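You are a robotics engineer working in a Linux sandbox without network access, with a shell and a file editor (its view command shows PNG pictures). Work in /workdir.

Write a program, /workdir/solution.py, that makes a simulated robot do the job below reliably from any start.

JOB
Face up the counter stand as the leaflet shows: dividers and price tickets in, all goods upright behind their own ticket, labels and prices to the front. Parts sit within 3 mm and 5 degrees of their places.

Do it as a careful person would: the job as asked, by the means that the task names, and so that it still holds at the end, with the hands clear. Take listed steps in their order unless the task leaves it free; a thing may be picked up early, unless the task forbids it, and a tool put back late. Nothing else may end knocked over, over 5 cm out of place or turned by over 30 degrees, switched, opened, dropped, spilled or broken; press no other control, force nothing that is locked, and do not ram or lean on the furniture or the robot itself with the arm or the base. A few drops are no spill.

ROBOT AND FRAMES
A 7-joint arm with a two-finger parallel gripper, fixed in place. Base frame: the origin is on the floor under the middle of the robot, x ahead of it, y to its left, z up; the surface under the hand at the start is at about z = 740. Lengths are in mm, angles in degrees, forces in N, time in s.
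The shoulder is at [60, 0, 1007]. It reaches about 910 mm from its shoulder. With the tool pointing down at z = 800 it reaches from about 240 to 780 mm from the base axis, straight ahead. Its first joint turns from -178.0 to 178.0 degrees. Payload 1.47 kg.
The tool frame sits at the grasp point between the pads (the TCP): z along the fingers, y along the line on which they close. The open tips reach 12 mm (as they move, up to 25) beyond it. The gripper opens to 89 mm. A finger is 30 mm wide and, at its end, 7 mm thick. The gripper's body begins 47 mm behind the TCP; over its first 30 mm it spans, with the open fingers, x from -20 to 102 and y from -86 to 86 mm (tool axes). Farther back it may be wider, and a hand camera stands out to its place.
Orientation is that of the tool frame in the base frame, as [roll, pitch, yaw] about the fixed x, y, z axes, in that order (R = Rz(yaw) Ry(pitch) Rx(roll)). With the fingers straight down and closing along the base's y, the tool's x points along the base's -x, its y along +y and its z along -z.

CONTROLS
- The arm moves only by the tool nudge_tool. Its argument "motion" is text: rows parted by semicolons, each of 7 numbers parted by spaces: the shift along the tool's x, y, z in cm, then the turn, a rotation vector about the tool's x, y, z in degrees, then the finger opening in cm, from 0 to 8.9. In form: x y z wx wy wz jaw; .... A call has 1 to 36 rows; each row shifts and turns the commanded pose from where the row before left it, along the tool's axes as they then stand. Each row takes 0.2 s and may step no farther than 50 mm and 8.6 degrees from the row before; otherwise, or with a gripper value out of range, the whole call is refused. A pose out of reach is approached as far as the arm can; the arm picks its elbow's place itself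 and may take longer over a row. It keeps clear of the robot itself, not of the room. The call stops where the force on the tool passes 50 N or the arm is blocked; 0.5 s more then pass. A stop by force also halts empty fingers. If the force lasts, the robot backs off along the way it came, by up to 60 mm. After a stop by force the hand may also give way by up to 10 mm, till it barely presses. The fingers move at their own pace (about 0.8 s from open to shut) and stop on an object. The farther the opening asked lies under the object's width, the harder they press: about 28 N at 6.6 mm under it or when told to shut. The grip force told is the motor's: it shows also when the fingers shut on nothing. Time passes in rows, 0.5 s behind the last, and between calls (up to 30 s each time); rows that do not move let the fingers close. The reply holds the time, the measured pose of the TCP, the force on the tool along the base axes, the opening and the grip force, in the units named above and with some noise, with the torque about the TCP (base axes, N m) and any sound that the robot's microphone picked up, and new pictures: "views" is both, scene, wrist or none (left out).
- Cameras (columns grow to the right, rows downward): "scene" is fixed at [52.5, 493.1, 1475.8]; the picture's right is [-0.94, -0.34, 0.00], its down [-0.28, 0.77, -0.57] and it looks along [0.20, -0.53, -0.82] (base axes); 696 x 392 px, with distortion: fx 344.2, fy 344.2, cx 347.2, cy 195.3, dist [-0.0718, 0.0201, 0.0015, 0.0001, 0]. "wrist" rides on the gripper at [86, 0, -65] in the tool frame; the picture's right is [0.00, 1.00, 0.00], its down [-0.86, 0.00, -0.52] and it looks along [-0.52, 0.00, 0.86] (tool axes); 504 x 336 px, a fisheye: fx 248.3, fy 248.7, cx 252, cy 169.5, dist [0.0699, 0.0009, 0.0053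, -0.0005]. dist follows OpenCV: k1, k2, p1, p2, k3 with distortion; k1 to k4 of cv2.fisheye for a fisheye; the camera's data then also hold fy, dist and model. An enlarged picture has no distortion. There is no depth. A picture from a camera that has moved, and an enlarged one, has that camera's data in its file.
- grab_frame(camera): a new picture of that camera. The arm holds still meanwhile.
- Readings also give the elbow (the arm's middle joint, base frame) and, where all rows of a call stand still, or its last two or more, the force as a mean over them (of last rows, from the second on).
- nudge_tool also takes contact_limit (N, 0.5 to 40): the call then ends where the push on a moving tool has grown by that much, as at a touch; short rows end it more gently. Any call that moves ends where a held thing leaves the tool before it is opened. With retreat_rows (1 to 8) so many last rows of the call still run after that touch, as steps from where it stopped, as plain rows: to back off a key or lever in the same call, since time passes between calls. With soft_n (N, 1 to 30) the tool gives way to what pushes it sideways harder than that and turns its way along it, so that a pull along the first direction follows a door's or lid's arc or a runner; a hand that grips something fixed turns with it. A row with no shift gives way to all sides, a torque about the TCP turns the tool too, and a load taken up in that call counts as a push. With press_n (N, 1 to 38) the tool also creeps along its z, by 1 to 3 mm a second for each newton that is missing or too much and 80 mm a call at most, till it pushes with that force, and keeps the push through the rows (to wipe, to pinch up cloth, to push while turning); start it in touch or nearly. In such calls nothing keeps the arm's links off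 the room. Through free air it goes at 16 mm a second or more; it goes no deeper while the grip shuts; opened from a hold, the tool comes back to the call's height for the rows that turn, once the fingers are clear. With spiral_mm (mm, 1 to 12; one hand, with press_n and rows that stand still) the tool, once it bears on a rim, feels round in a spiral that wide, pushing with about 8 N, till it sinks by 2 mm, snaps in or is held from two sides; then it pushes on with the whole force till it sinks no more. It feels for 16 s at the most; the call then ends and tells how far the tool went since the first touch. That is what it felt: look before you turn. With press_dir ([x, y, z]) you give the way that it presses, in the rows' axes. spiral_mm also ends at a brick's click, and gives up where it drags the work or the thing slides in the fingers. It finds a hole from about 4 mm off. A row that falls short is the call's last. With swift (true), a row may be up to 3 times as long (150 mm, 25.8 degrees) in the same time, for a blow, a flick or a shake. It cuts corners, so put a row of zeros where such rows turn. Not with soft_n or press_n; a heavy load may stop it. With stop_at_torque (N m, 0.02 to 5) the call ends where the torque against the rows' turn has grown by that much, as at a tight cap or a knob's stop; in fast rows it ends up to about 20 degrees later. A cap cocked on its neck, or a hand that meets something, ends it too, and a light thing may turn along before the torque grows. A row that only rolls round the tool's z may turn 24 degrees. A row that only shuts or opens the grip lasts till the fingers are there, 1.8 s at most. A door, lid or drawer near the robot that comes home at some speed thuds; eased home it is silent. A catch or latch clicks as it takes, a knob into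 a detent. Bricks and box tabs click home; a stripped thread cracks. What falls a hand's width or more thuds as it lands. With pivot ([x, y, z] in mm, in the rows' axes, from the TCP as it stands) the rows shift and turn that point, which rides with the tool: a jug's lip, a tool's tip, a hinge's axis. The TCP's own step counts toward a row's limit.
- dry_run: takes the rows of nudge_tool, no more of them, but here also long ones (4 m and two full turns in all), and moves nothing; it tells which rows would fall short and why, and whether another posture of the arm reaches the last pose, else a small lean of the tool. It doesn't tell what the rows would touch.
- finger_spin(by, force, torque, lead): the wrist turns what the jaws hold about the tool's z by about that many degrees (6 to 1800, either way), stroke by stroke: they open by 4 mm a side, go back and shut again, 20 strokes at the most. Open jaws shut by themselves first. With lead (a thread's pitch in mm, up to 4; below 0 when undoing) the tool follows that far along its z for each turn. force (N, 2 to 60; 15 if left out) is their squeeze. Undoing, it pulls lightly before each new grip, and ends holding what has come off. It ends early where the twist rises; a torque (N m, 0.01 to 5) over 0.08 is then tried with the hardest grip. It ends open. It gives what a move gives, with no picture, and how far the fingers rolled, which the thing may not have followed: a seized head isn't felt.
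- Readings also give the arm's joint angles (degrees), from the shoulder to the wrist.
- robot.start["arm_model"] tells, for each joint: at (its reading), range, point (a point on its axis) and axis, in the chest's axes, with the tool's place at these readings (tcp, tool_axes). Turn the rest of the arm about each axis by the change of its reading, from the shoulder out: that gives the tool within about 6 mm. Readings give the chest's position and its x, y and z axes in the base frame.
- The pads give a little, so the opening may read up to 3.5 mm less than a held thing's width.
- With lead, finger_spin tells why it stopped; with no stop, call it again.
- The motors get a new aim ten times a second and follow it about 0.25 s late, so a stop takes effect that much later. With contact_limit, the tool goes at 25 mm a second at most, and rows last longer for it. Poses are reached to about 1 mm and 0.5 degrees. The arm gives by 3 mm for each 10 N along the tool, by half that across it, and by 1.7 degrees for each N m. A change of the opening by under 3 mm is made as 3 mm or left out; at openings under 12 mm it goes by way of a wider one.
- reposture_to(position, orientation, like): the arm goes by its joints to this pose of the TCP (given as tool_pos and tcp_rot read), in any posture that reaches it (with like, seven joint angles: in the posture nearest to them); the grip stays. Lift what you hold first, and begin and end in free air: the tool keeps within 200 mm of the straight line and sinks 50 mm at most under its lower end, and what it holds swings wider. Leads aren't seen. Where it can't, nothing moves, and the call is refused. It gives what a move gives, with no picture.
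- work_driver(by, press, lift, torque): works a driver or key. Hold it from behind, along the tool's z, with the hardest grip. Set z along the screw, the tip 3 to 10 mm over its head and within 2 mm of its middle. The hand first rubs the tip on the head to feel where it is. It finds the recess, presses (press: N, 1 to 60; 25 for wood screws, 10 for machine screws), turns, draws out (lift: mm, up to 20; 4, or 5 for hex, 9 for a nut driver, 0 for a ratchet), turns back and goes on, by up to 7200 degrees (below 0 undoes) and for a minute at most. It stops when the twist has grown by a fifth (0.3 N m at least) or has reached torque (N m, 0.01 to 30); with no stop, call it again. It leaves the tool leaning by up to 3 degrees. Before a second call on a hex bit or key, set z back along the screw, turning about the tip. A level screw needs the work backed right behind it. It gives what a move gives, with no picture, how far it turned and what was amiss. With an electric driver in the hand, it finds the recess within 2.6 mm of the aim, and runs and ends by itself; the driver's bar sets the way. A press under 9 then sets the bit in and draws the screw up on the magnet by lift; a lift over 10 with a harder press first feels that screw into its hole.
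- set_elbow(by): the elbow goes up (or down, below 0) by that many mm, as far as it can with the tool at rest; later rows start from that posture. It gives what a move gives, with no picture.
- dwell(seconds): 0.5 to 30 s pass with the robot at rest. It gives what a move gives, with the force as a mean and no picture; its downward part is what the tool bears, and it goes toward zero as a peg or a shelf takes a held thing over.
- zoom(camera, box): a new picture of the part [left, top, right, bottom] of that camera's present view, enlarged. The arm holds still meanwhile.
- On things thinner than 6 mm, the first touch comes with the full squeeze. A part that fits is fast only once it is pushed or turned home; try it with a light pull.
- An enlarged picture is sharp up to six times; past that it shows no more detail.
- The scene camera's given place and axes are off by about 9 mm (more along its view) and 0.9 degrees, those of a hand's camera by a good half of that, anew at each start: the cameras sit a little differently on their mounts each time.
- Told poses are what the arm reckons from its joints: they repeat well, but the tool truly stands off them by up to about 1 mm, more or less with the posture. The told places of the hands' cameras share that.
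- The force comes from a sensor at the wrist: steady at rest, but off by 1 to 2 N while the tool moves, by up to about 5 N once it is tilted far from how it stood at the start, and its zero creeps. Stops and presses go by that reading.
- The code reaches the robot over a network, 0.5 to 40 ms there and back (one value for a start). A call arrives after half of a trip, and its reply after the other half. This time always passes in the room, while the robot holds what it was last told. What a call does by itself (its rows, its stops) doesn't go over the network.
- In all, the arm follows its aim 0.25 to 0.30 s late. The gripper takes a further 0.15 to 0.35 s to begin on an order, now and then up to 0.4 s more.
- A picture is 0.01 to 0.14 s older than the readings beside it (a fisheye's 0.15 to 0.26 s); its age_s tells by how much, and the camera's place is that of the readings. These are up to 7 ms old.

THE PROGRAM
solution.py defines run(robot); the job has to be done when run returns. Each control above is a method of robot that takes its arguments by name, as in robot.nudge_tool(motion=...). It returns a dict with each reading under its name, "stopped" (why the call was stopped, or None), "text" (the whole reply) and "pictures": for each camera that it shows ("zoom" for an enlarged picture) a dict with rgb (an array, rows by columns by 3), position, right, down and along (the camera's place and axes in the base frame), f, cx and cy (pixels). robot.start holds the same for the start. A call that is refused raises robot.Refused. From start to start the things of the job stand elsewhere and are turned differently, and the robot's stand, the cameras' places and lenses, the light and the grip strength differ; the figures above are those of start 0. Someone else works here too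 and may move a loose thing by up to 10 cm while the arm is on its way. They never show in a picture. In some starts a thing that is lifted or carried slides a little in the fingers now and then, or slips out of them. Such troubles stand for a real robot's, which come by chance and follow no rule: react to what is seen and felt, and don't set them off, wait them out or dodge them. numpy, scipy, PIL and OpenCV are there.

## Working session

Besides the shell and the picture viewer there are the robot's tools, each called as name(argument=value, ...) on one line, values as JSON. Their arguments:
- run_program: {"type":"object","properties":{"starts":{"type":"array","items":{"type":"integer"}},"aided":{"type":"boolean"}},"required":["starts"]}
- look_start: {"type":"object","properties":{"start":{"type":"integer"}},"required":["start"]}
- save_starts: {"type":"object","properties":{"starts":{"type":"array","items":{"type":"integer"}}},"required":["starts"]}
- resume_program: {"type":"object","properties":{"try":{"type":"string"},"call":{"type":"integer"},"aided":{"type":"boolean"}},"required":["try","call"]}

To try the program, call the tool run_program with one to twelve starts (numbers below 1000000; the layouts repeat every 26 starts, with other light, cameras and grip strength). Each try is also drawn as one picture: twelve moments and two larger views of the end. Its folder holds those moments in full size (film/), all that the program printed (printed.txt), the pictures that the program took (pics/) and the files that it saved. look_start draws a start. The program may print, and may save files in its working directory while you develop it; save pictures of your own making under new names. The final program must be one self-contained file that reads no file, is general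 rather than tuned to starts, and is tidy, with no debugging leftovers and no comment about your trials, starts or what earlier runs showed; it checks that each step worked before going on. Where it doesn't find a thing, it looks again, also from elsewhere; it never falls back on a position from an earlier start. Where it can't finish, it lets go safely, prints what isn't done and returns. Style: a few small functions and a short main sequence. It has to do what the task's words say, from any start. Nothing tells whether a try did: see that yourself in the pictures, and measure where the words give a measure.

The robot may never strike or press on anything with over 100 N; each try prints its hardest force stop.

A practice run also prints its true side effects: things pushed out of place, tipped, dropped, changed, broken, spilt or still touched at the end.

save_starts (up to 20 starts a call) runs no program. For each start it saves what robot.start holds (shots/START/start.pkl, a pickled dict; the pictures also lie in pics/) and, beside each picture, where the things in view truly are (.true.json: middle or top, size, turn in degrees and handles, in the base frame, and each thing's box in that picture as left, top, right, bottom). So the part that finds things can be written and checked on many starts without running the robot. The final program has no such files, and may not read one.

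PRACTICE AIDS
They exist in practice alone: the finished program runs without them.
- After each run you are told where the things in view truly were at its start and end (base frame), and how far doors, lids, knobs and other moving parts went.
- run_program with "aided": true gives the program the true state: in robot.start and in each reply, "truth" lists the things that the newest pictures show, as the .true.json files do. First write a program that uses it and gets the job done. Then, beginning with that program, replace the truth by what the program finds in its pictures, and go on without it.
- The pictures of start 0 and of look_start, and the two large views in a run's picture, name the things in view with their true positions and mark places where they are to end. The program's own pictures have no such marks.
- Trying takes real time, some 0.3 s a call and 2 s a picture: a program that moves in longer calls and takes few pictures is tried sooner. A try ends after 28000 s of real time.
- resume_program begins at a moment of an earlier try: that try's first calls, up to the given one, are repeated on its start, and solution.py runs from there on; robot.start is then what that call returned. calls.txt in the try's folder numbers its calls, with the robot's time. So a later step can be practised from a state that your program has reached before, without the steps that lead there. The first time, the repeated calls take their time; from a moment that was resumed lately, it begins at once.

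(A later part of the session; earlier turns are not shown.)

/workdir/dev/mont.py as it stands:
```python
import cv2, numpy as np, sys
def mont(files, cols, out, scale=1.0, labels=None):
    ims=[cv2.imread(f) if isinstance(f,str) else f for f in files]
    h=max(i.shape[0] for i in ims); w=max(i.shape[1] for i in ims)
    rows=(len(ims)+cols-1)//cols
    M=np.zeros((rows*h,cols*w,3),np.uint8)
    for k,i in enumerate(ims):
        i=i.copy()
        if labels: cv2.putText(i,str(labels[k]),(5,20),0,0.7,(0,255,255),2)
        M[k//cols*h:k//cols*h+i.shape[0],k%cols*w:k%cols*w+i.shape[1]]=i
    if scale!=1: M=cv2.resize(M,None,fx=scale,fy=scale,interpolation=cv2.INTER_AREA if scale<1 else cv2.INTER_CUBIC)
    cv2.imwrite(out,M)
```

View /workdir/dev/m_scene0.png

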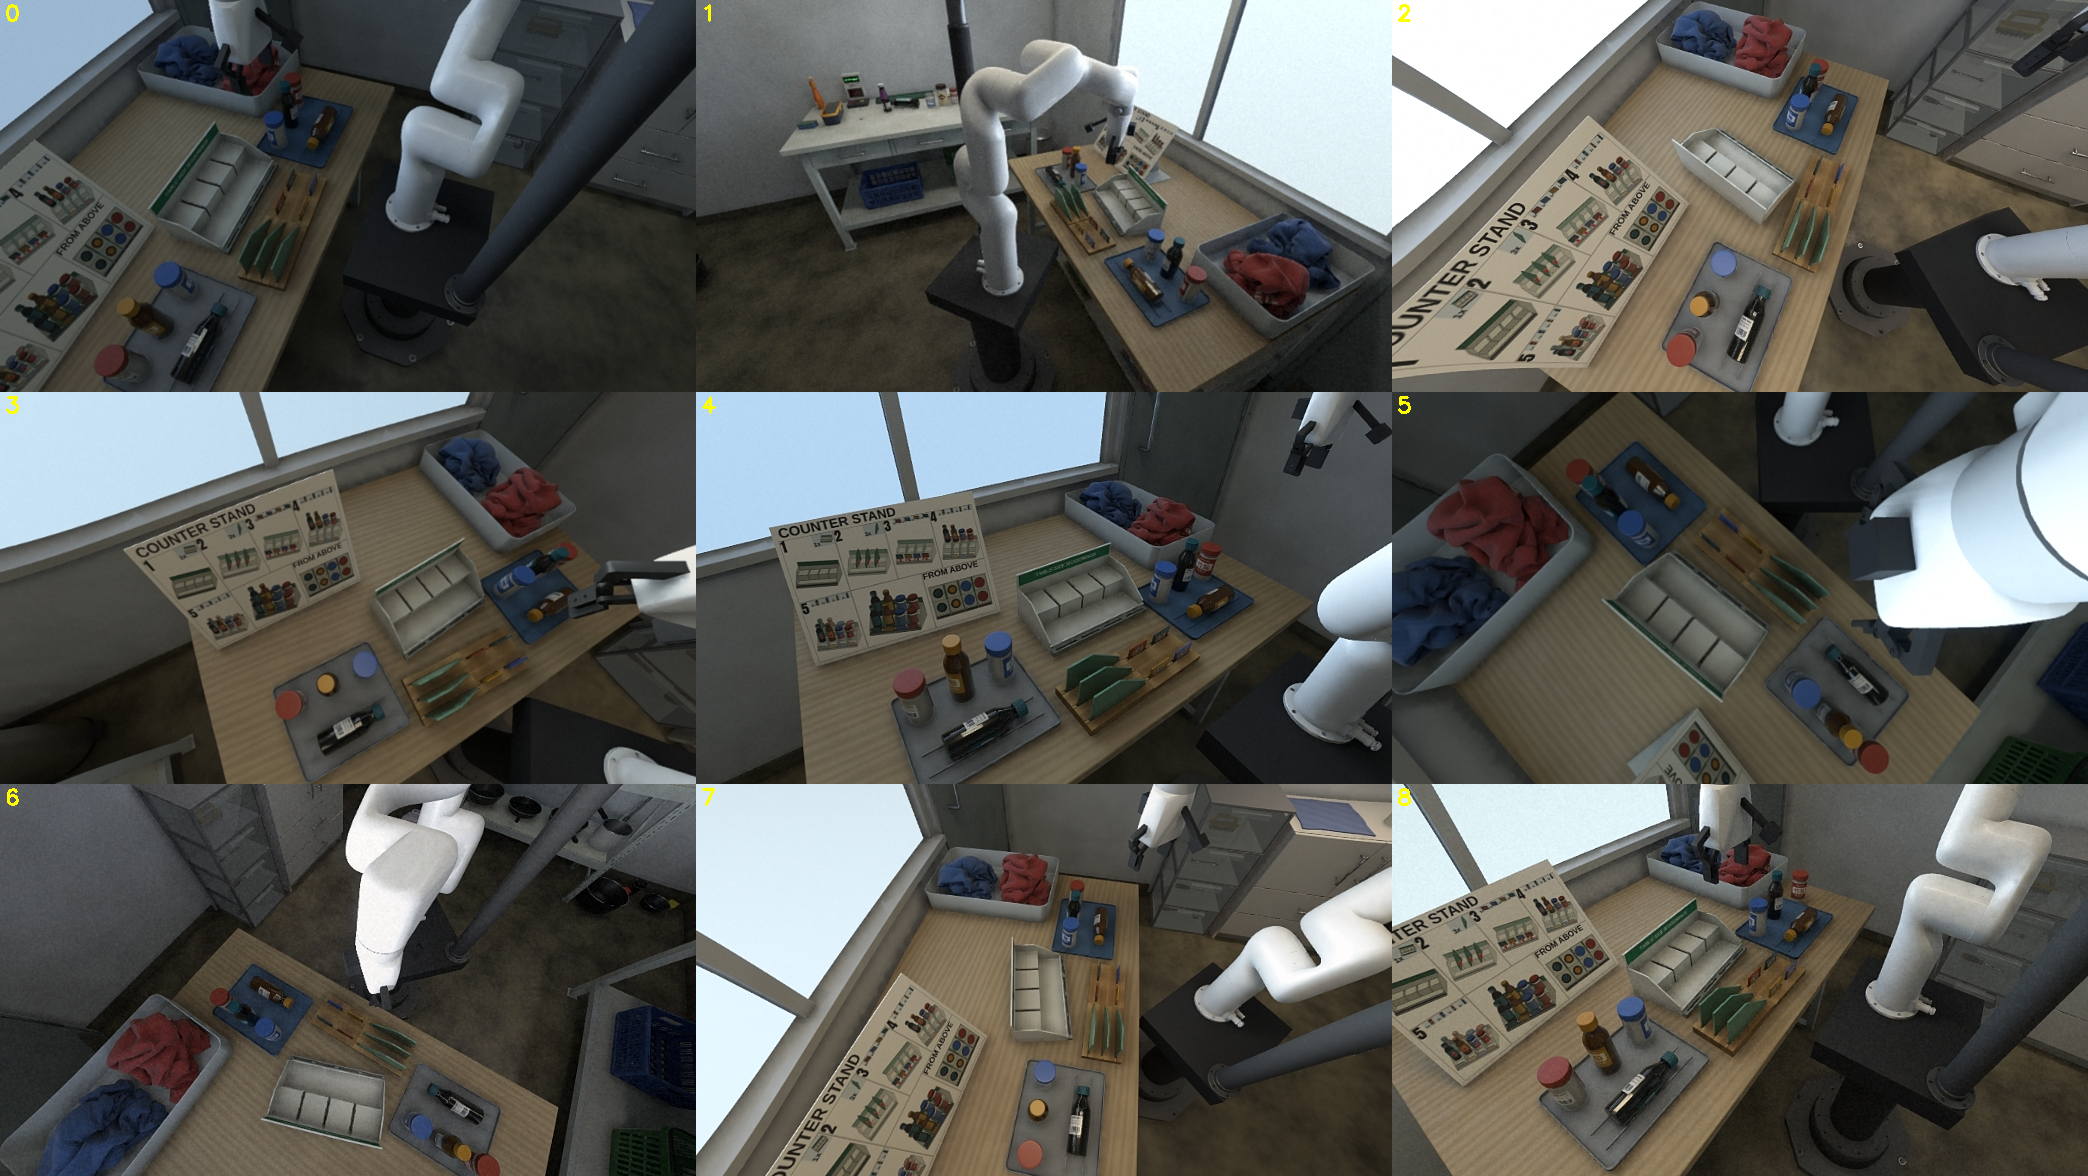

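View /workdir/dev/m_wrist0.png

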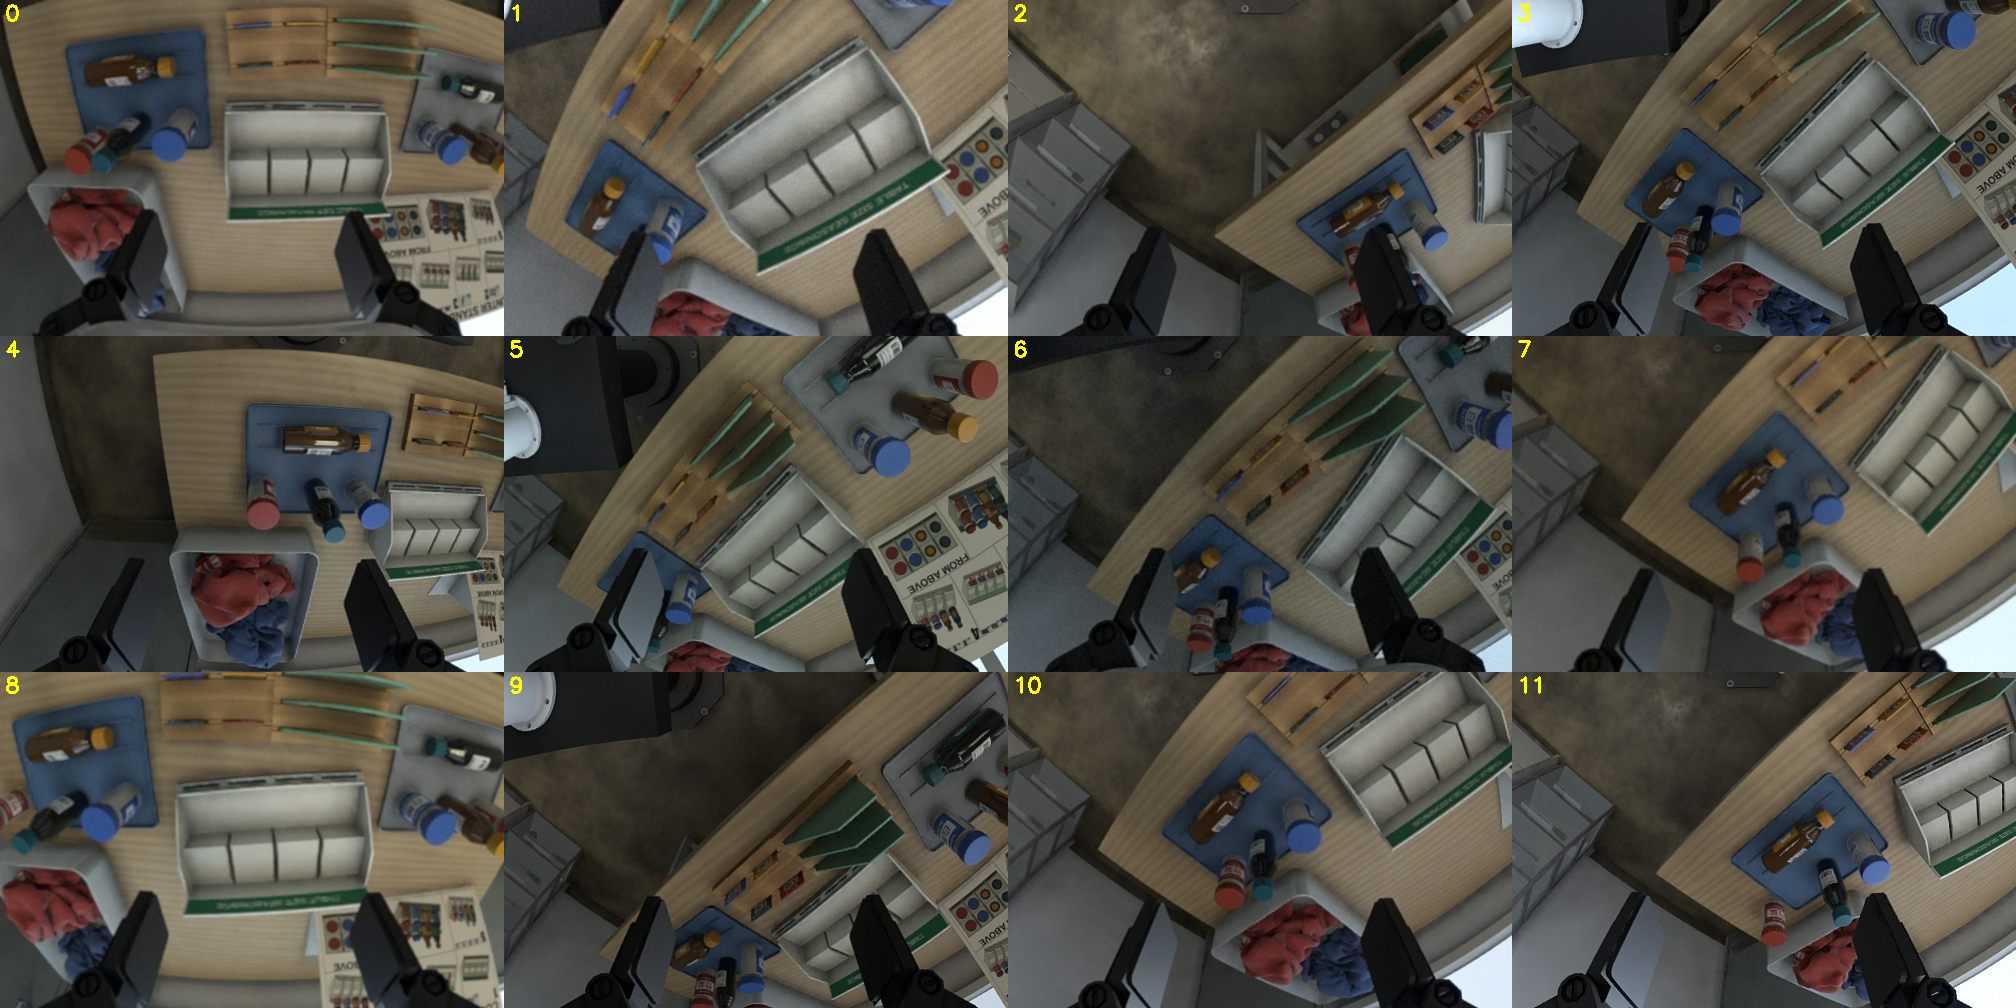

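```bash
cd /workdir; cat > dev/tab.py <<'E'
import json,pickle,numpy as np
for i in range(26):
    t=json.load(open(f'/workdir/shots/{i}/pics/000_scene.true.json'))['things']
    lying=[x for x in t if x['tilt']>45]
    soy=[x for x in lying if 'soy' in x['name']][0]
    vin=[x for x in lying if 'vineg' in x['name']][0]
    a=np.array(soy['centre'][:2]); b=np.array(vin['centre'][:2])
    ey=(a-b)/np.linalg.norm(a-b); ex=np.array([ey[1],-ey[0]]); o=(a+b)/2
    ang=np.degrees(np.arctan2(ex[1],ex[0]))
    R=np.array([ex,ey])
    print(f'--- {i} ang {ang:.0f} robot at',np.round(R@(-o)), 'nlying',len(lying))
    s=''
    for x in t:
        p=R@(np.array(x['centre'][:2])-o)
        n=x['name'].replace('small ','').replace(' price ticket','T').replace('lane divider','D').replace(' bottle','').replace(' jar','').replace(' sauce','').replace('counter ','')
        r=np.hypot(x['centre'][0]-60,x['centre'][1])
        s+=f"{n}({p[0]:.0f},{p[1]:.0f},{(x['yaw']-ang+180)%360-180:.0f}{'L' if x['tilt']>45 else ''} r{r:.0f}) "
    print(s)
E
python3 dev/tab.py
cat > solution.py <<'E'
import numpy as np
def run(robot):
    print(robot.start.keys())
    for box in ([70,100,190,200],[170,95,290,195],[90,180,210,280],[190,160,310,260],[70,95,310,280],[310,130,460,270],[350,220,510,350],[190,230,370,392],[440,130,560,250]):
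        r=robot.zoom(camera='scene',box=box)
        p=r['pictures']['zoom']
        print({k:(v if k!='rgb' else v.shape) for k,v in p.items()}, r['clock'])
E
```

```text
--- 0 ang -0 robot at [-370. -140.] nlying 2
stand(140,-14,-88 r467) D(-79,78,4 r318) D(-43,81,4 r347) D(-7,84,4 r377) soyT(2,-108,-86 r314) soy(0,310,0L r546) soy(100,-315,80 r446) vinegarT(-64,-39,-86 r266) vinegar(100,315,-165 r612) vinegar(0,-310,-180L r354) sugarT(-58,-113,-86 r253) sugar(100,231,-30 r553) sugar(100,-231,130 r420) saltT(-4,-34,-86 r324) salt(100,399,40 r677) salt(126,-402,-86 r509) 
--- 1 ang 45 robot at [-420.  -90.] nlying 2
stand(163,12,-98 r559) D(-73,83,2 r373) D(-37,84,2 r404) D(-1,85,2 r435) soyT(-1,-107,-88 r377) soy(-0,310,0L r582) soy(100,-315,80 r512) vinegarT(-64,-35,-88 r329) vinegar(100,315,-165 r654) vinegar(0,-310,-180L r418) sugarT(-62,-109,-88 r317) sugar(86,238,46 r594) sugar(100,-231,130 r487) saltT(-4,-33,-88 r387) salt(100,399,40 r714) salt(100,-399,-145 r547) 
--- 2 ang 45 robot at [-571.  -38.] nlying 2
stand(183,-8,-14 r715) D(-76,77,0 r479) D(-41,77,0 r512) D(-4,77,0 r547) soyT(-11,-115,-90 r519) soy(-0,312,0L r658) soy(100,-321,78 r672) vinegarT(-71,-42,-90 r459) vinegar(100,317,-165 r743) vinegar(0,-312,178L r577) sugarT(-71,-115,-90 r459) sugar(99,233,-30 r701) sugar(103,-238,128 r650) saltT(-11,-41,-90 r519) salt(99,401,40 r791) salt(96,-405,-147 r704) 
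--- 3 ang 45 robot at [-420. -140.] nlying 2
stand(160,-8,-85 r565) D(-62,86,-3 r414) D(-25,83,-3 r441) D(11,81,-3 r469) soyT(-6,-110,-93 r379) soy(-0,310,0L r620) soy(100,-315,80 r495) vinegarT(-62,-33,-93 r350) vinegar(100,315,-165 r689) vinegar(0,-310,-180L r398) sugarT(-66,-107,-93 r321) sugar(100,231,-30 r632) sugar(100,-231,130 r480) saltT(-2,-36,-93 r403) salt(100,399,40 r753) salt(100,-399,-145 r525) 
--- 4 ang -0 robot at [-370. -240.] nlying 2
stand(161,-26,-91 r517) D(-82,80,1 r393) D(-46,81,1 r416) D(-10,82,1 r440) soyT(-12,-110,-89 r325) soy(0,310,0L r631) soy(100,-315,80 r417) vinegarT(-73,-38,-89 r311) vinegar(100,315,-165 r690) vinegar(0,-310,-180L r318) sugarT(-71,-112,-89 r271) sugar(100,231,-30 r624) sugar(100,-231,130 r410) saltT(-13,-36,-89 r360) salt(100,399,40 r759) salt(99,-417,-166 r446) 
--- 5 ang 45 robot at [-420. -140.] nlying 2
stand(143,-18,-85 r546) D(-66,77,2 r406) D(-29,78,2 r435) D(6,80,2 r465) soyT(8,-112,-88 r393) soy(-0,310,0L r620) soy(100,-315,80 r495) vinegarT(-54,-40,-88 r353) vinegar(100,315,-165 r689) vinegar(0,-310,-180L r398) sugarT(-51,-115,-88 r334) sugar(100,231,-30 r632) sugar(100,-231,130 r480) saltT(6,-38,-88 r409) salt(100,399,40 r753) salt(100,-399,-145 r525) 
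--- 6 ang 45 robot at [-520.  -39.] nlying 2
stand(154,9,-71 r638) D(-76,75,-0 r431) D(-40,75,-0 r465) D(-4,75,-0 r499) soyT(-10,-117,-90 r469) soy(0,310,-0L r618) soy(100,-315,80 r623) vinegarT(-70,-43,-90 r409) vinegar(100,315,-165 r701) vinegar(-0,-310,180L r529) sugarT(-70,-117,-90 r409) sugar(100,231,-30 r657) sugar(99,-231,130 r596) saltT(-10,-43,-90 r469) salt(101,399,40 r752) salt(100,-399,-145 r659) 
--- 7 ang 45 robot at [-420.  -40.] nlying 2
stand(154,-8,-77 r537) D(-76,76,0 r341) D(-40,76,0 r372) D(-4,75,0 r405) soyT(-11,-117,-90 r369) soy(-0,310,0L r544) soy(100,-315,80 r531) vinegarT(-70,-43,-90 r310) vinegar(100,315,-165 r622) vinegar(0,-310,-180L r441) sugarT(-70,-117,-90 r310) sugar(100,231,-30 r571) sugar(100,-231,130 r501) saltT(-10,-42,-90 r370) salt(100,400,40 r678) salt(103,-416,-8 r585) 
--- 8 ang -0 robot at [-370. -190.] nlying 2
stand(146,3,-85 r495) D(-71,77,-2 r358) D(-35,75,-2 r382) D(1,74,-2 r408) soyT(-11,-117,-92 r308) soy(0,310,0L r588) soy(103,-333,68 r437) vinegarT(-69,-42,-92 r283) vinegar(100,315,-165 r650) vinegar(0,-310,-180L r332) sugarT(-71,-116,-92 r250) sugar(100,231,-30 r588) sugar(100,-231,130 r412) saltT(-9,-43,-92 r335) salt(100,399,40 r718) salt(91,-472,-147 r490) 
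--- 9 ang 45 robot at [-570.  -41.] nlying 2
stand(145,-9,-82 r677) D(-73,80,3 r484) D(-37,82,3 r518) D(-0,84,3 r553) soyT(3,-109,-87 r532) soy(-0,310,0L r658) soy(100,-315,80 r669) vinegarT(-61,-37,-87 r469) vinegar(100,315,-165 r743) vinegar(0,-310,-180L r575) sugarT(-57,-111,-87 r472) sugar(99,231,-30 r701) sugar(100,-231,130 r645) saltT(-0,-34,-87 r530) salt(99,399,40 r791) salt(101,-399,-145 r703) 
--- 10 ang 45 robot at [-470.  -40.] nlying 2
stand(133,2,-95 r567) D(-76,75,0 r385) D(-40,75,0 r418) D(-4,75,0 r452) soyT(-9,-117,-90 r419) soy(-0,310,0L r581) soy(101,-315,80 r577) vinegarT(-70,-43,-90 r360) vinegar(100,315,-165 r660) vinegar(0,-310,-180L r484) sugarT(-70,-117,-90 r359) sugar(100,232,-30 r614) sugar(100,-231,130 r548) saltT(-10,-43,-90 r419) salt(100,399,40 r714) salt(101,-399,-145 r615) 
--- 11 ang 45 robot at [-470.  -40.] nlying 2
stand(150,8,-105 r584) D(-76,75,0 r385) D(-40,75,0 r418) D(-4,75,0 r452) soyT(-9,-117,-90 r419) soy(-0,310,0L r581) soy(100,-314,80 r576) vinegarT(-70,-43,-90 r360) vinegar(100,315,-165 r660) vinegar(0,-310,-180L r484) sugarT(-70,-117,-90 r359) sugar(100,232,-30 r614) sugar(100,-231,130 r548) saltT(-10,-43,-90 r419) salt(100,399,40 r714) salt(103,-473,-160 r658) 
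--- 12 ang 45 robot at [-470.  -88.] nlying 2
stand(158,-4,-73 r600) D(-76,76,0 r408) D(-40,77,0 r440) D(-4,76,0 r472) soyT(-11,-115,-90 r417) soy(-0,311,0L r615) soy(100,-319,79 r560) vinegarT(-70,-42,-90 r369) vinegar(100,316,-165 r691) vinegar(0,-311,179L r464) sugarT(-70,-115,-90 r358) sugar(100,233,-30 r641) sugar(102,-235,129 r540) saltT(-10,-41,-90 r427) salt(100,401,40 r749) salt(78,-406,-121 r576) 
--- 13 ang 45 robot at [-420.  -90.] nlying 2
stand(155,14,-89 r552) D(-78,80,2 r367) D(-42,82,2 r398) D(-6,83,2 r430) soyT(-6,-110,-88 r373) soy(-0,310,0L r582) soy(100,-315,80 r512) vinegarT(-68,-37,-88 r324) vinegar(100,315,-165 r654) vinegar(0,-310,-180L r418) sugarT(-65,-111,-88 r313) sugar(100,231,-30 r600) sugar(100,-231,130 r487) saltT(-8,-35,-88 r382) salt(100,399,40 r714) salt(112,-416,-126 r566) 
--- 14 ang 45 robot at [-420.  -90.] nlying 2
stand(143,-13,-85 r534) D(-74,83,-5 r372) D(-37,79,-5 r400) D(-2,76,-5 r430) soyT(-25,-114,-95 r353) soy(-0,310,0L r582) soy(100,-315,80 r512) vinegarT(-78,-35,-95 r314) vinegar(100,315,-165 r654) vinegar(0,-310,-180L r418) sugarT(-86,-109,-95 r293) sugar(100,231,-30 r600) sugar(100,-231,130 r487) saltT(-19,-41,-95 r370) salt(100,399,40 r714) salt(100,-399,-145 r547) 
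--- 15 ang 45 robot at [-420. -140.] nlying 2
stand(126,-6,-90 r534) D(-77,80,-4 r399) D(-41,78,-4 r425) D(-5,76,-4 r453) soyT(-24,-116,-94 r360) soy(-0,310,0L r620) soy(100,-315,80 r495) vinegarT(-79,-38,-94 r331) vinegar(100,315,-165 r689) vinegar(0,-310,-180L r398) sugarT(-83,-112,-94 r303) sugar(100,231,-30 r632) sugar(100,-231,130 r480) saltT(-19,-42,-94 r385) salt(100,399,40 r753) salt(81,-417,-146 r515) 
--- 16 ang 45 robot at [-520.  -39.] nlying 2
stand(142,-7,-94 r625) D(-58,90,-2 r453) D(-21,88,-2 r487) D(14,87,-2 r520) soyT(2,-105,-92 r480) soy(0,310,-0L r618) soy(100,-315,80 r623) vinegarT(-56,-29,-92 r425) vinegar(100,315,-165 r701) vinegar(-0,-310,180L r529) sugarT(-58,-103,-92 r420) sugar(100,231,-30 r657) sugar(99,-231,130 r596) saltT(4,-31,-92 r484) salt(101,399,40 r752) salt(100,-399,-145 r659) 
--- 17 ang 45 robot at [-520.  -91.] nlying 2
stand(126,-21,-86 r613) D(-76,75,0 r452) D(-40,75,0 r484) D(-4,75,0 r517) soyT(-9,-117,-90 r468) soy(-0,310,0L r651) soy(100,-316,80 r606) vinegarT(-70,-44,-90 r417) vinegar(100,315,-165 r731) vinegar(0,-310,-180L r509) sugarT(-70,-117,-90 r408) sugar(86,230,47 r670) sugar(100,-231,130 r586) saltT(-10,-43,-90 r476) salt(100,399,40 r785) salt(127,-401,177 r661) 
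--- 18 ang 45 robot at [-420. -140.] nlying 2
stand(153,1,-104 r562) D(-68,82,0 r407) D(-32,83,0 r436) D(4,82,0 r464) soyT(-2,-110,-90 r382) soy(-0,310,0L r620) soy(100,-315,80 r495) vinegarT(-62,-35,-90 r348) vinegar(100,315,-165 r689) vinegar(0,-310,-180L r398) sugarT(-62,-110,-90 r324) sugar(100,231,-30 r632) sugar(100,-231,130 r480) saltT(-2,-36,-90 r403) salt(100,399,40 r753) salt(107,-406,-127 r534) 
--- 19 ang 45 robot at [-470. -140.] nlying 2
stand(140,15,-86 r601) D(-69,83,1 r447) D(-33,83,1 r476) D(3,84,1 r506) soyT(1,-107,-89 r435) soy(-0,310,0L r653) soy(100,-315,80 r544) vinegarT(-61,-35,-89 r396) vinegar(100,315,-165 r725) vinegar(0,-310,-180L r447) sugarT(-59,-108,-89 r376) sugar(100,231,-30 r670) sugar(100,-231,130 r530) saltT(-1,-33,-89 r452) salt(100,399,40 r785) salt(89,-472,23 r592) 
--- 20 ang -0 robot at [-370.  -40.] nlying 2
stand(153,0,-103 r465) D(-73,89,1 r270) D(-37,89,1 r302) D(-1,90,1 r335) soyT(-5,-102,-89 r311) soy(0,310,0L r468) soy(100,-315,80 r494) vinegarT(-66,-29,-89 r244) vinegar(100,315,-165 r542) vinegar(0,-310,-180L r411) sugarT(-65,-103,-89 r253) sugar(100,231,-30 r491) sugar(100,-231,130 r452) saltT(-6,-28,-89 r304) salt(100,399,40 r601) salt(100,-399,-145 r545) 
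--- 21 ang 45 robot at [-570.  -41.] nlying 2
stand(164,-9,-89 r695) D(-71,76,3 r483) D(-36,77,3 r517) D(0,80,3 r552) soyT(4,-112,-87 r533) soy(-0,310,0L r658) soy(100,-315,80 r669) vinegarT(-60,-41,-87 r470) vinegar(100,315,-165 r743) vinegar(0,-310,-180L r575) sugarT(-56,-116,-87 r473) sugar(99,231,-30 r701) sugar(100,-231,130 r645) saltT(0,-38,-87 r530) salt(99,399,40 r791) salt(111,-383,-97 r706) 
--- 22 ang 45 robot at [-470. -140.] nlying 2
stand(144,13,-93 r605) D(-76,75,0 r436) D(-40,75,0 r465) D(-4,76,0 r496) soyT(-10,-117,-90 r423) soy(-0,310,0L r653) soy(100,-315,80 r544) vinegarT(-71,-43,-90 r383) vinegar(100,315,-165 r725) vinegar(0,-310,-180L r447) sugarT(-70,-117,-90 r364) sugar(100,231,-30 r670) sugar(100,-231,130 r530) saltT(-10,-43,-90 r441) salt(100,399,40 r785) salt(100,-399,-145 r570) 
--- 23 ang -0 robot at [-370. -140.] nlying 2
stand(145,9,-102 r479) D(-70,89,-1 r332) D(-34,88,-1 r358) D(2,88,-1 r386) soyT(-6,-104,-91 r306) soy(0,310,0L r546) soy(100,-315,80 r446) vinegarT(-65,-30,-91 r269) vinegar(100,315,-165 r612) vinegar(0,-310,-180L r354) sugarT(-66,-104,-91 r247) sugar(100,231,-30 r553) sugar(100,-231,130 r420) saltT(-5,-30,-91 r324) salt(100,399,40 r677) salt(79,-401,-172 r468) 
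--- 24 ang 45 robot at [-420.  -40.] nlying 2
stand(131,-4,-84 r514) D(-81,74,2 r335) D(-45,75,2 r368) D(-9,77,2 r401) soyT(-6,-115,-88 r373) soy(-0,310,0L r544) soy(100,-315,80 r531) vinegarT(-71,-44,-88 r309) vinegar(100,315,-165 r622) vinegar(0,-310,-180L r441) sugarT(-67,-118,-88 r313) sugar(100,231,-30 r571) sugar(100,-231,130 r501) saltT(-10,-41,-88 r370) salt(100,400,40 r678) salt(127,-395,-113 r594) 
--- 25 ang 45 robot at [-470.  -40.] nlying 2
stand(147,-9,-77 r579) D(-76,75,0 r385) D(-40,75,0 r418) D(-4,75,0 r452) soyT(-9,-117,-90 r419) soy(-0,310,0L r581) soy(101,-315,80 r577) vinegarT(-70,-43,-90 r360) vinegar(100,315,-165 r660) vinegar(0,-310,-180L r484) sugarT(-70,-117,-90 r359) sugar(100,232,-30 r614) sugar(100,-231,130 r548) saltT(-10,-43,-90 r419) salt(100,399,40 r714) salt(101,-399,-145 r615) 
```

run_program(starts=[4], aided=true)

```text
start 4: the program crashed; ended at 0 s after 1 calls; force stops 0; side effects: none; picture: runs/004_start4/film.png
truly, at the start (base frame, mm): counter stand middle [531.0, 214.0, 802.0], turned -91.0 degrees; lane divider middle [288.0, 320.0, 787.0], turned 1.0 degrees; lane divider middle [324.0, 321.0, 787.0], turned 1.0 degrees; lane divider middle [360.0, 322.0, 787.0], turned 1.0 degrees; soy sauce price ticket middle [358.0, 130.0, 764.0], turned -89.0 degrees; small soy sauce bottle middle [370.0, 550.0, 767.0], turned 0.0 degrees; small soy sauce bottle middle [470.0, -75.0, 819.0], turned 80.0 degrees; vinegar price ticket middle [297.0, 202.0, 764.0], turned -89.0 degrees; small vinegar bottle middle [470.0, 555.0, 819.0], turned -165.0 degrees; small vinegar bottle middle [370.0, -70.0, 767.0], turned -180.0 degrees; sugar price ticket middle [299.0, 128.0, 764.0], turned -89.0 degrees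; small sugar jar middle [470.0, 471.0, 795.0], turned -30.0 degrees; small sugar jar middle [470.0, 9.0, 795.0], turned 130.0 degrees; salt price ticket middle [357.0, 204.0, 764.0], turned -89.0 degrees; small salt jar middle [470.0, 639.0, 795.0], turned 40.0 degrees; small salt jar middle [469.0, -177.0, 795.0], turned -166.0 degrees
truly, at the end (base frame, mm): counter stand middle [531.0, 214.0, 802.0], turned -91.0 degrees; lane divider middle [288.0, 320.0, 787.0], turned 1.0 degrees; lane divider middle [324.0, 321.0, 787.0], turned 1.0 degrees; lane divider middle [360.0, 322.0, 787.0], turned 1.0 degrees; soy sauce price ticket middle [358.0, 130.0, 764.0], turned -89.0 degrees; small soy sauce bottle middle [370.0, 550.0, 767.0], turned 0.0 degrees; small soy sauce bottle middle [470.0, -75.0, 819.0], turned 80.0 degrees; vinegar price ticket middle [297.0, 202.0, 764.0], turned -89.0 degrees; small vinegar bottle middle [470.0, 555.0, 819.0], turned -165.0 degrees; small vinegar bottle middle [370.0, -70.0, 767.0], turned -180.0 degrees; sugar price ticket middle [299.0, 128.0, 764.0], turned -89.0 degrees; small sugar jar middle [470.0, 471.0, 795.0], turned -30.0 degrees; small sugar jar middle [470.0, 9.0, 795.0], turned 130.0 degrees; salt price ticket middle [357.0, 204.0, 764.0], turned -89.0 degrees; small salt jar middle [470.0, 639.0, 795.0], turned 40.0 degrees; small salt jar middle [469.0, -177.0, 795.0], turned -166.0 degrees
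dict_keys(['stopped', 'text', 'clock', 'tool_pos', 'tcp_rot', 'wrist_force', 'wrist_torque', 'finger_gap', 'gripper_force', 'joint angles', 'elbow', 'chest position', 'chest axes', 'truth', 'pictures', 'arm_model'])
Traceback (most recent call last):
  File "solution.py", line 7, in run
    print({k:(v if k!='rgb' else v.shape) for k,v in p.items()}, r['clock'])
                                                                 ~^^^^^^^^^
KeyError: 'clock'
```

```bash
cd /workdir; cat > solution.py <<'E'
import numpy as np
def run(robot):
    for box in ([70,100,190,200],[170,95,290,195],[90,180,210,280],[190,160,310,260],[70,95,310,280],[310,130,460,270],[350,220,510,350],[190,230,370,392],[440,130,560,250]):
        r=robot.zoom(camera='scene',box=box)
        p=r['pictures']['zoom']
        print({k:(v if k!='rgb' else v.shape) for k,v in p.items()}, r.keys(), r['text'])
    r=robot.zoom(camera='wrist',box=[380,130,500,250])
    p=r['pictures']['zoom']
    print({k:(v if k!='rgb' else v.shape) for k,v in p.items()}, r.keys(), r['text'])
    r=robot.zoom(camera='wrist',box=[0,0,504,336])
    p=r['pictures']['zoom']
    print({k:(v if k!='rgb' else v.shape) for k,v in p.items()}, r.keys(), r['text'])
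    r=robot.grab_frame(camera='wrist')
    print(r.keys(), r['text'])
    r=robot.dry_run(motion='0 0 -1 0 0 0 8; 50 0 0 0 0 0 8; 0 80 0 0 0 0 8')
    print(r)
    r=robot.nudge_tool(motion='0 0 -1 0 0 0 8')
    print(r)
E
```

```text
(no output)
```

run_program(starts=[4])

```text
start 4: the program ran to its end; ended at 2 s after 14 calls; force stops 0; side effects: none; picture: runs/005_start4/film.png
truly, at the start (base frame, mm): counter stand middle [531.0, 214.0, 802.0], turned -91.0 degrees; lane divider middle [288.0, 320.0, 787.0], turned 1.0 degrees; lane divider middle [324.0, 321.0, 787.0], turned 1.0 degrees; lane divider middle [360.0, 322.0, 787.0], turned 1.0 degrees; soy sauce price ticket middle [358.0, 130.0, 764.0], turned -89.0 degrees; small soy sauce bottle middle [370.0, 550.0, 767.0], turned 0.0 degrees; small soy sauce bottle middle [470.0, -75.0, 819.0], turned 80.0 degrees; vinegar price ticket middle [297.0, 202.0, 764.0], turned -89.0 degrees; small vinegar bottle middle [470.0, 555.0, 819.0], turned -165.0 degrees; small vinegar bottle middle [370.0, -70.0, 767.0], turned -180.0 degrees; sugar price ticket middle [299.0, 128.0, 764.0], turned -89.0 degrees; small sugar jar middle [470.0, 471.0, 795.0], turned -30.0 degrees; small sugar jar middle [470.0, 9.0, 795.0], turned 130.0 degrees; salt price ticket middle [357.0, 204.0, 764.0], turned -89.0 degrees; small salt jar middle [470.0, 639.0, 795.0], turned 40.0 degrees; small salt jar middle [469.0, -177.0, 795.0], turned -166.0 degrees
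truly, at the end (base frame, mm): counter stand middle [531.0, 214.0, 802.0], turned -91.0 degrees; lane divider middle [288.0, 320.0, 787.0], turned 1.0 degrees; lane divider middle [324.0, 321.0, 787.0], turned 1.0 degrees; lane divider middle [360.0, 322.0, 787.0], turned 1.0 degrees; soy sauce price ticket middle [358.0, 130.0, 764.0], turned -89.0 degrees; small soy sauce bottle middle [370.0, 550.0, 767.0], turned 0.0 degrees; small soy sauce bottle middle [470.0, -75.0, 819.0], turned 80.0 degrees; vinegar price ticket middle [297.0, 202.0, 764.0], turned -89.0 degrees; small vinegar bottle middle [470.0, 555.0, 819.0], turned -165.0 degrees; small vinegar bottle middle [370.0, -70.0, 767.0], turned -180.0 degrees; sugar price ticket middle [299.0, 128.0, 764.0], turned -89.0 degrees; small sugar jar middle [470.0, 471.0, 795.0], turned -30.0 degrees; small sugar jar middle [470.0, 9.0, 795.0], turned 130.0 degrees; salt price ticket middle [357.0, 204.0, 764.0], turned -89.0 degrees; small salt jar middle [470.0, 639.0, 795.0], turned 40.0 degrees; small salt jar middle [469.0, -177.0, 795.0], turned -166.0 degrees
'cx': -144.9, 'cy': 212.8, 'age_s': 0.024, 'rgb': (390, 696, 3)} dict_keys(['stopped', 'text', '3.15 times; it has an f, cx and cy of its own', 'pictures']) 3.15 times; it has an f, cx and cy of its own
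{'position': array([ 257.1, -192.8, 1169.3]), 'right': array([-9.e-04,  1.e+00,  9.e-04]), 'down': array([8.556e-01, 2.000e-04, 5.177e-01]), 'along': array([ 0.5177,  0.0013, -0.8556]), 'f': 585.8, 'cx': -325.8, 'cy': 181.3, 'age_s': 0.189, 'rgb': (504, 504, 3)} dict_keys(['stopped', 'text', '2.36 times; it has an f, cx and cy of its own', 'pictures']) 2.36 times; it has an f, cx and cy of its own
{'position': array([ 257.1, -192.8, 1169.3]), 'right': array([-9.e-04,  1.e+00,  9.e-04]), 'down': array([8.556e-01, 2.000e-04, 5.177e-01]), 'along': array([ 0.5177,  0.0013, -0.8556]), 'f': 149.1, 'cx': 251.8, 'cy': 253.9, 'age_s': 0.209, 'rgb': (504, 504, 3)} dict_keys(['stopped', 'text', '0.60 times; it has an f, cx and cy of its own', 'pictures']) 0.60 times; it has an f, cx and cy of its own
dict_keys(['stopped', 'text', 'taken', 'pictures']) taken
{'stopped': None, 'text': "would fall short: row 3 (row 3: the arm would meet the robot's body; short by 490.0 mm and 0.0 degrees; no clear posture reaches the last pose from here; it does with the tool turned by [21.0, 21.0, 0.0] degrees about the base axes)", 'would fall short': "row 3 (row 3: the arm would meet the robot's body; short by 490.0 mm and 0.0 degrees; no clear posture reaches the last pose from here; it does with the tool turned by [21.0, 21.0, 0.0] degrees about the base axes)", 'pictures': {}}
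{'stopped': None, 'text': "clock: 1.6\ntool_pos: [343.8, -192.6, 1114.9]\ntcp_rot: [180.0, 0.0, -179.9]\nwrist_force: [0.0, 0.0, 0.1]\nwrist_torque: [0.01, 0.0, 0.0]\nfinger_gap: 80.0\ngripper_force: 0.0\njoint angles: [-35.5, -25.3, 1.0, 117.0, 0.4, 88.3, 145.3]\nelbow: [-3.0, 46.0, 1293.9]\njoints allow a turn about the tool's z of: [30.0, -360.0]\nchest position: [0.0, 0.0, 1006.8]\nchest axes: [[1.0, 0.0, 0.0], [0.0, 1.0, 0.0], [0.0, 0.0, 1.0]]", 'clock': 1.6, 'tool_pos': [343.8, -192.6, 1114.9], 'tcp_rot': [180.0, 0.0, -179.9], 'wrist_force': [0.0, 0.0, 0.1], 'wrist_torque': [0.01, 0.0, 0.0], 'finger_gap': 80.0, 'gripper_force': 0.0, 'joint angles': [-35.5, -25.3, 1.0, 117.0, 0.4, 88.3, 145.3], 'elbow': [-3.0, 46.0, 1293.9], "joints allow a turn about the tool's z of": [30.0, -360.0], 'chest position': [0.0, 0.0, 1006.8], 'chest axes': [[1.0, 0.0, 0.0], [0.0, 1.0, 0.0], [0.0, 0.0, 1.0]], 'pictures': {}}
```

```bash
cd /workdir; ls runs/005_start4 runs/005_start4/pics; cat runs/005_start4/calls.txt; cut -c1-330 runs/005_start4/printed.txt | head -9; cd dev; python3 -c "
from mont import *
import glob
f=sorted(glob.glob('../runs/005_start4/pics/*zoom*.png'))
print(f)
mont(f[:4],2,'a.png',scale=1.3)
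mont(f[4:9],3,'b.png')
"
```

```text
runs/005_start4:
calls.txt
film
film.png
pics
printed.txt
solution.py

runs/005_start4/pics:
000_scene.json
000_scene.png
000_wrist.json
000_wrist.png
001_zoom.json
001_zoom.png
002_zoom.json
002_zoom.png
003_zoom.json
003_zoom.png
004_zoom.json
004_zoom.png
005_zoom.json
005_zoom.png
006_zoom.json
006_zoom.png
007_zoom.json
007_zoom.png
008_zoom.json
008_zoom.png
009_zoom.json
009_zoom.png
010_zoom.json
010_zoom.png
011_zoom.json
011_zoom.png
012_wrist.json
012_wrist.png
1 0.0 s zoom
2 0.1 s zoom
3 0.1 s zoom
4 0.1 s zoom
5 0.1 s zoom
6 0.1 s zoom
7 0.2 s zoom
8 0.2 s zoom
9 0.2 s zoom
10 0.2 s zoom
11 0.3 s zoom
12 0.3 s grab_frame
13 0.3 s dry_run
14 1.6 s nudge_tool
{'position': array([  58.5,  644.6, 1318.5]), 'right': array([-0.5365, -0.8439,  0.    ]), 'down': array([-0.5194,  0.3302, -0.7882]), 'along': array([ 0.6651, -0.4229, -0.6155]), 'f': 1250.9, 'cx': 1182.7, 'cy': 372.1, 'age_s': 0.045, 'rgb': (390, 696, 3)} dict_keys(['stopped', 'text', '3.71 times; it has an f, cx and cy of its
{'position': array([  58.5,  644.6, 1318.5]), 'right': array([-0.5365, -0.8439,  0.    ]), 'down': array([-0.5194,  0.3302, -0.7882]), 'along': array([ 0.6651, -0.4229, -0.6155]), 'f': 1279.4, 'cx': 801.3, 'cy': 390.7, 'age_s': 0.032, 'rgb': (390, 696, 3)} dict_keys(['stopped', 'text', '3.79 times; it has an f, cx and cy of its 
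{'position': array([  58.5,  644.6, 1318.5]), 'right': array([-0.5365, -0.8439,  0.    ]), 'down': array([-0.5194,  0.3302, -0.7882]), 'along': array([ 0.6651, -0.4229, -0.6155]), 'f': 1263.4, 'cx': 1109.1, 'cy': 60.5, 'age_s': 0.018, 'rgb': (390, 696, 3)} dict_keys(['stopped', 'text', '3.74 times; it has an f, cx and cy of its 
{'position': array([  58.5,  644.6, 1318.5]), 'right': array([-0.5365, -0.8439,  0.    ]), 'down': array([-0.5194,  0.3302, -0.7882]), 'along': array([ 0.6651, -0.4229, -0.6155]), 'f': 1292.5, 'cx': 725.4, 'cy': 137.8, 'age_s': 0.038, 'rgb': (390, 696, 3)} dict_keys(['stopped', 'text', '3.83 times; it has an f, cx and cy of its 
{'position': array([  58.5,  644.6, 1318.5]), 'right': array([-0.5365, -0.8439,  0.    ]), 'down': array([-0.5194,  0.3302, -0.7882]), 'along': array([ 0.6651, -0.4229, -0.6155]), 'f': 678.0, 'cx': 677.6, 'cy': 212.2, 'age_s': 0.035, 'rgb': (390, 696, 3)} dict_keys(['stopped', 'text', '2.01 times; it has an f, cx and cy of its o
{'position': array([  58.5,  644.6, 1318.5]), 'right': array([-0.5365, -0.8439,  0.    ]), 'down': array([-0.5194,  0.3302, -0.7882]), 'along': array([ 0.6651, -0.4229, -0.6155]), 'f': 928.8, 'cx': 242.4, 'cy': 181.9, 'age_s': 0.021, 'rgb': (390, 696, 3)} dict_keys(['stopped', 'text', '2.75 times; it has an f, cx and cy of its o
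{'position': array([  58.5,  644.6, 1318.5]), 'right': array([-0.5365, -0.8439,  0.    ]), 'down': array([-0.5194,  0.3302, -0.7882]), 'along': array([ 0.6651, -0.4229, -0.6155]), 'f': 979.7, 'cx': 100.9, 'cy': -71.7, 'age_s': 0.018, 'rgb': (390, 696, 3)} dict_keys(['stopped', 'text', '2.90 times; it has an f, cx and cy of its o
{'position': array([  58.5,  644.6, 1318.5]), 'right': array([-0.5365, -0.8439,  0.    ]), 'down': array([-0.5194,  0.3302, -0.7882]), 'along': array([ 0.6651, -0.4229, -0.6155]), 'f': 779.6, 'cx': 509.0, 'cy': -80.3, 'age_s': 0.038, 'rgb': (390, 696, 3)} dict_keys(['stopped', 'text', '2.31 times; it has an f, cx and cy of its o
{'position': array([  58.5,  644.6, 1318.5]), 'right': array([-0.5365, -0.8439,  0.    ]), 'down': array([-0.5194,  0.3302, -0.7882]), 'along': array([ 0.6651, -0.4229, -0.6155]), 'f': 1064.2, 'cx': -144.9, 'cy': 212.8, 'age_s': 0.024, 'rgb': (390, 696, 3)} dict_keys(['stopped', 'text', '3.15 times; it has an f, cx and cy of its
['../runs/005_start4/pics/001_zoom.png', '../runs/005_start4/pics/002_zoom.png', '../runs/005_start4/pics/003_zoom.png', '../runs/005_start4/pics/004_zoom.png', '../runs/005_start4/pics/005_zoom.png', '../runs/005_start4/pics/006_zoom.png', '../runs/005_start4/pics/007_zoom.png', '../runs/005_start4/pics/008_zoom.png', '../runs/005_start4/pics/009_zoom.png', '../runs/005_start4/pics/010_zoom.png', '../runs/005_start4/pics/011_zoom.png']
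```

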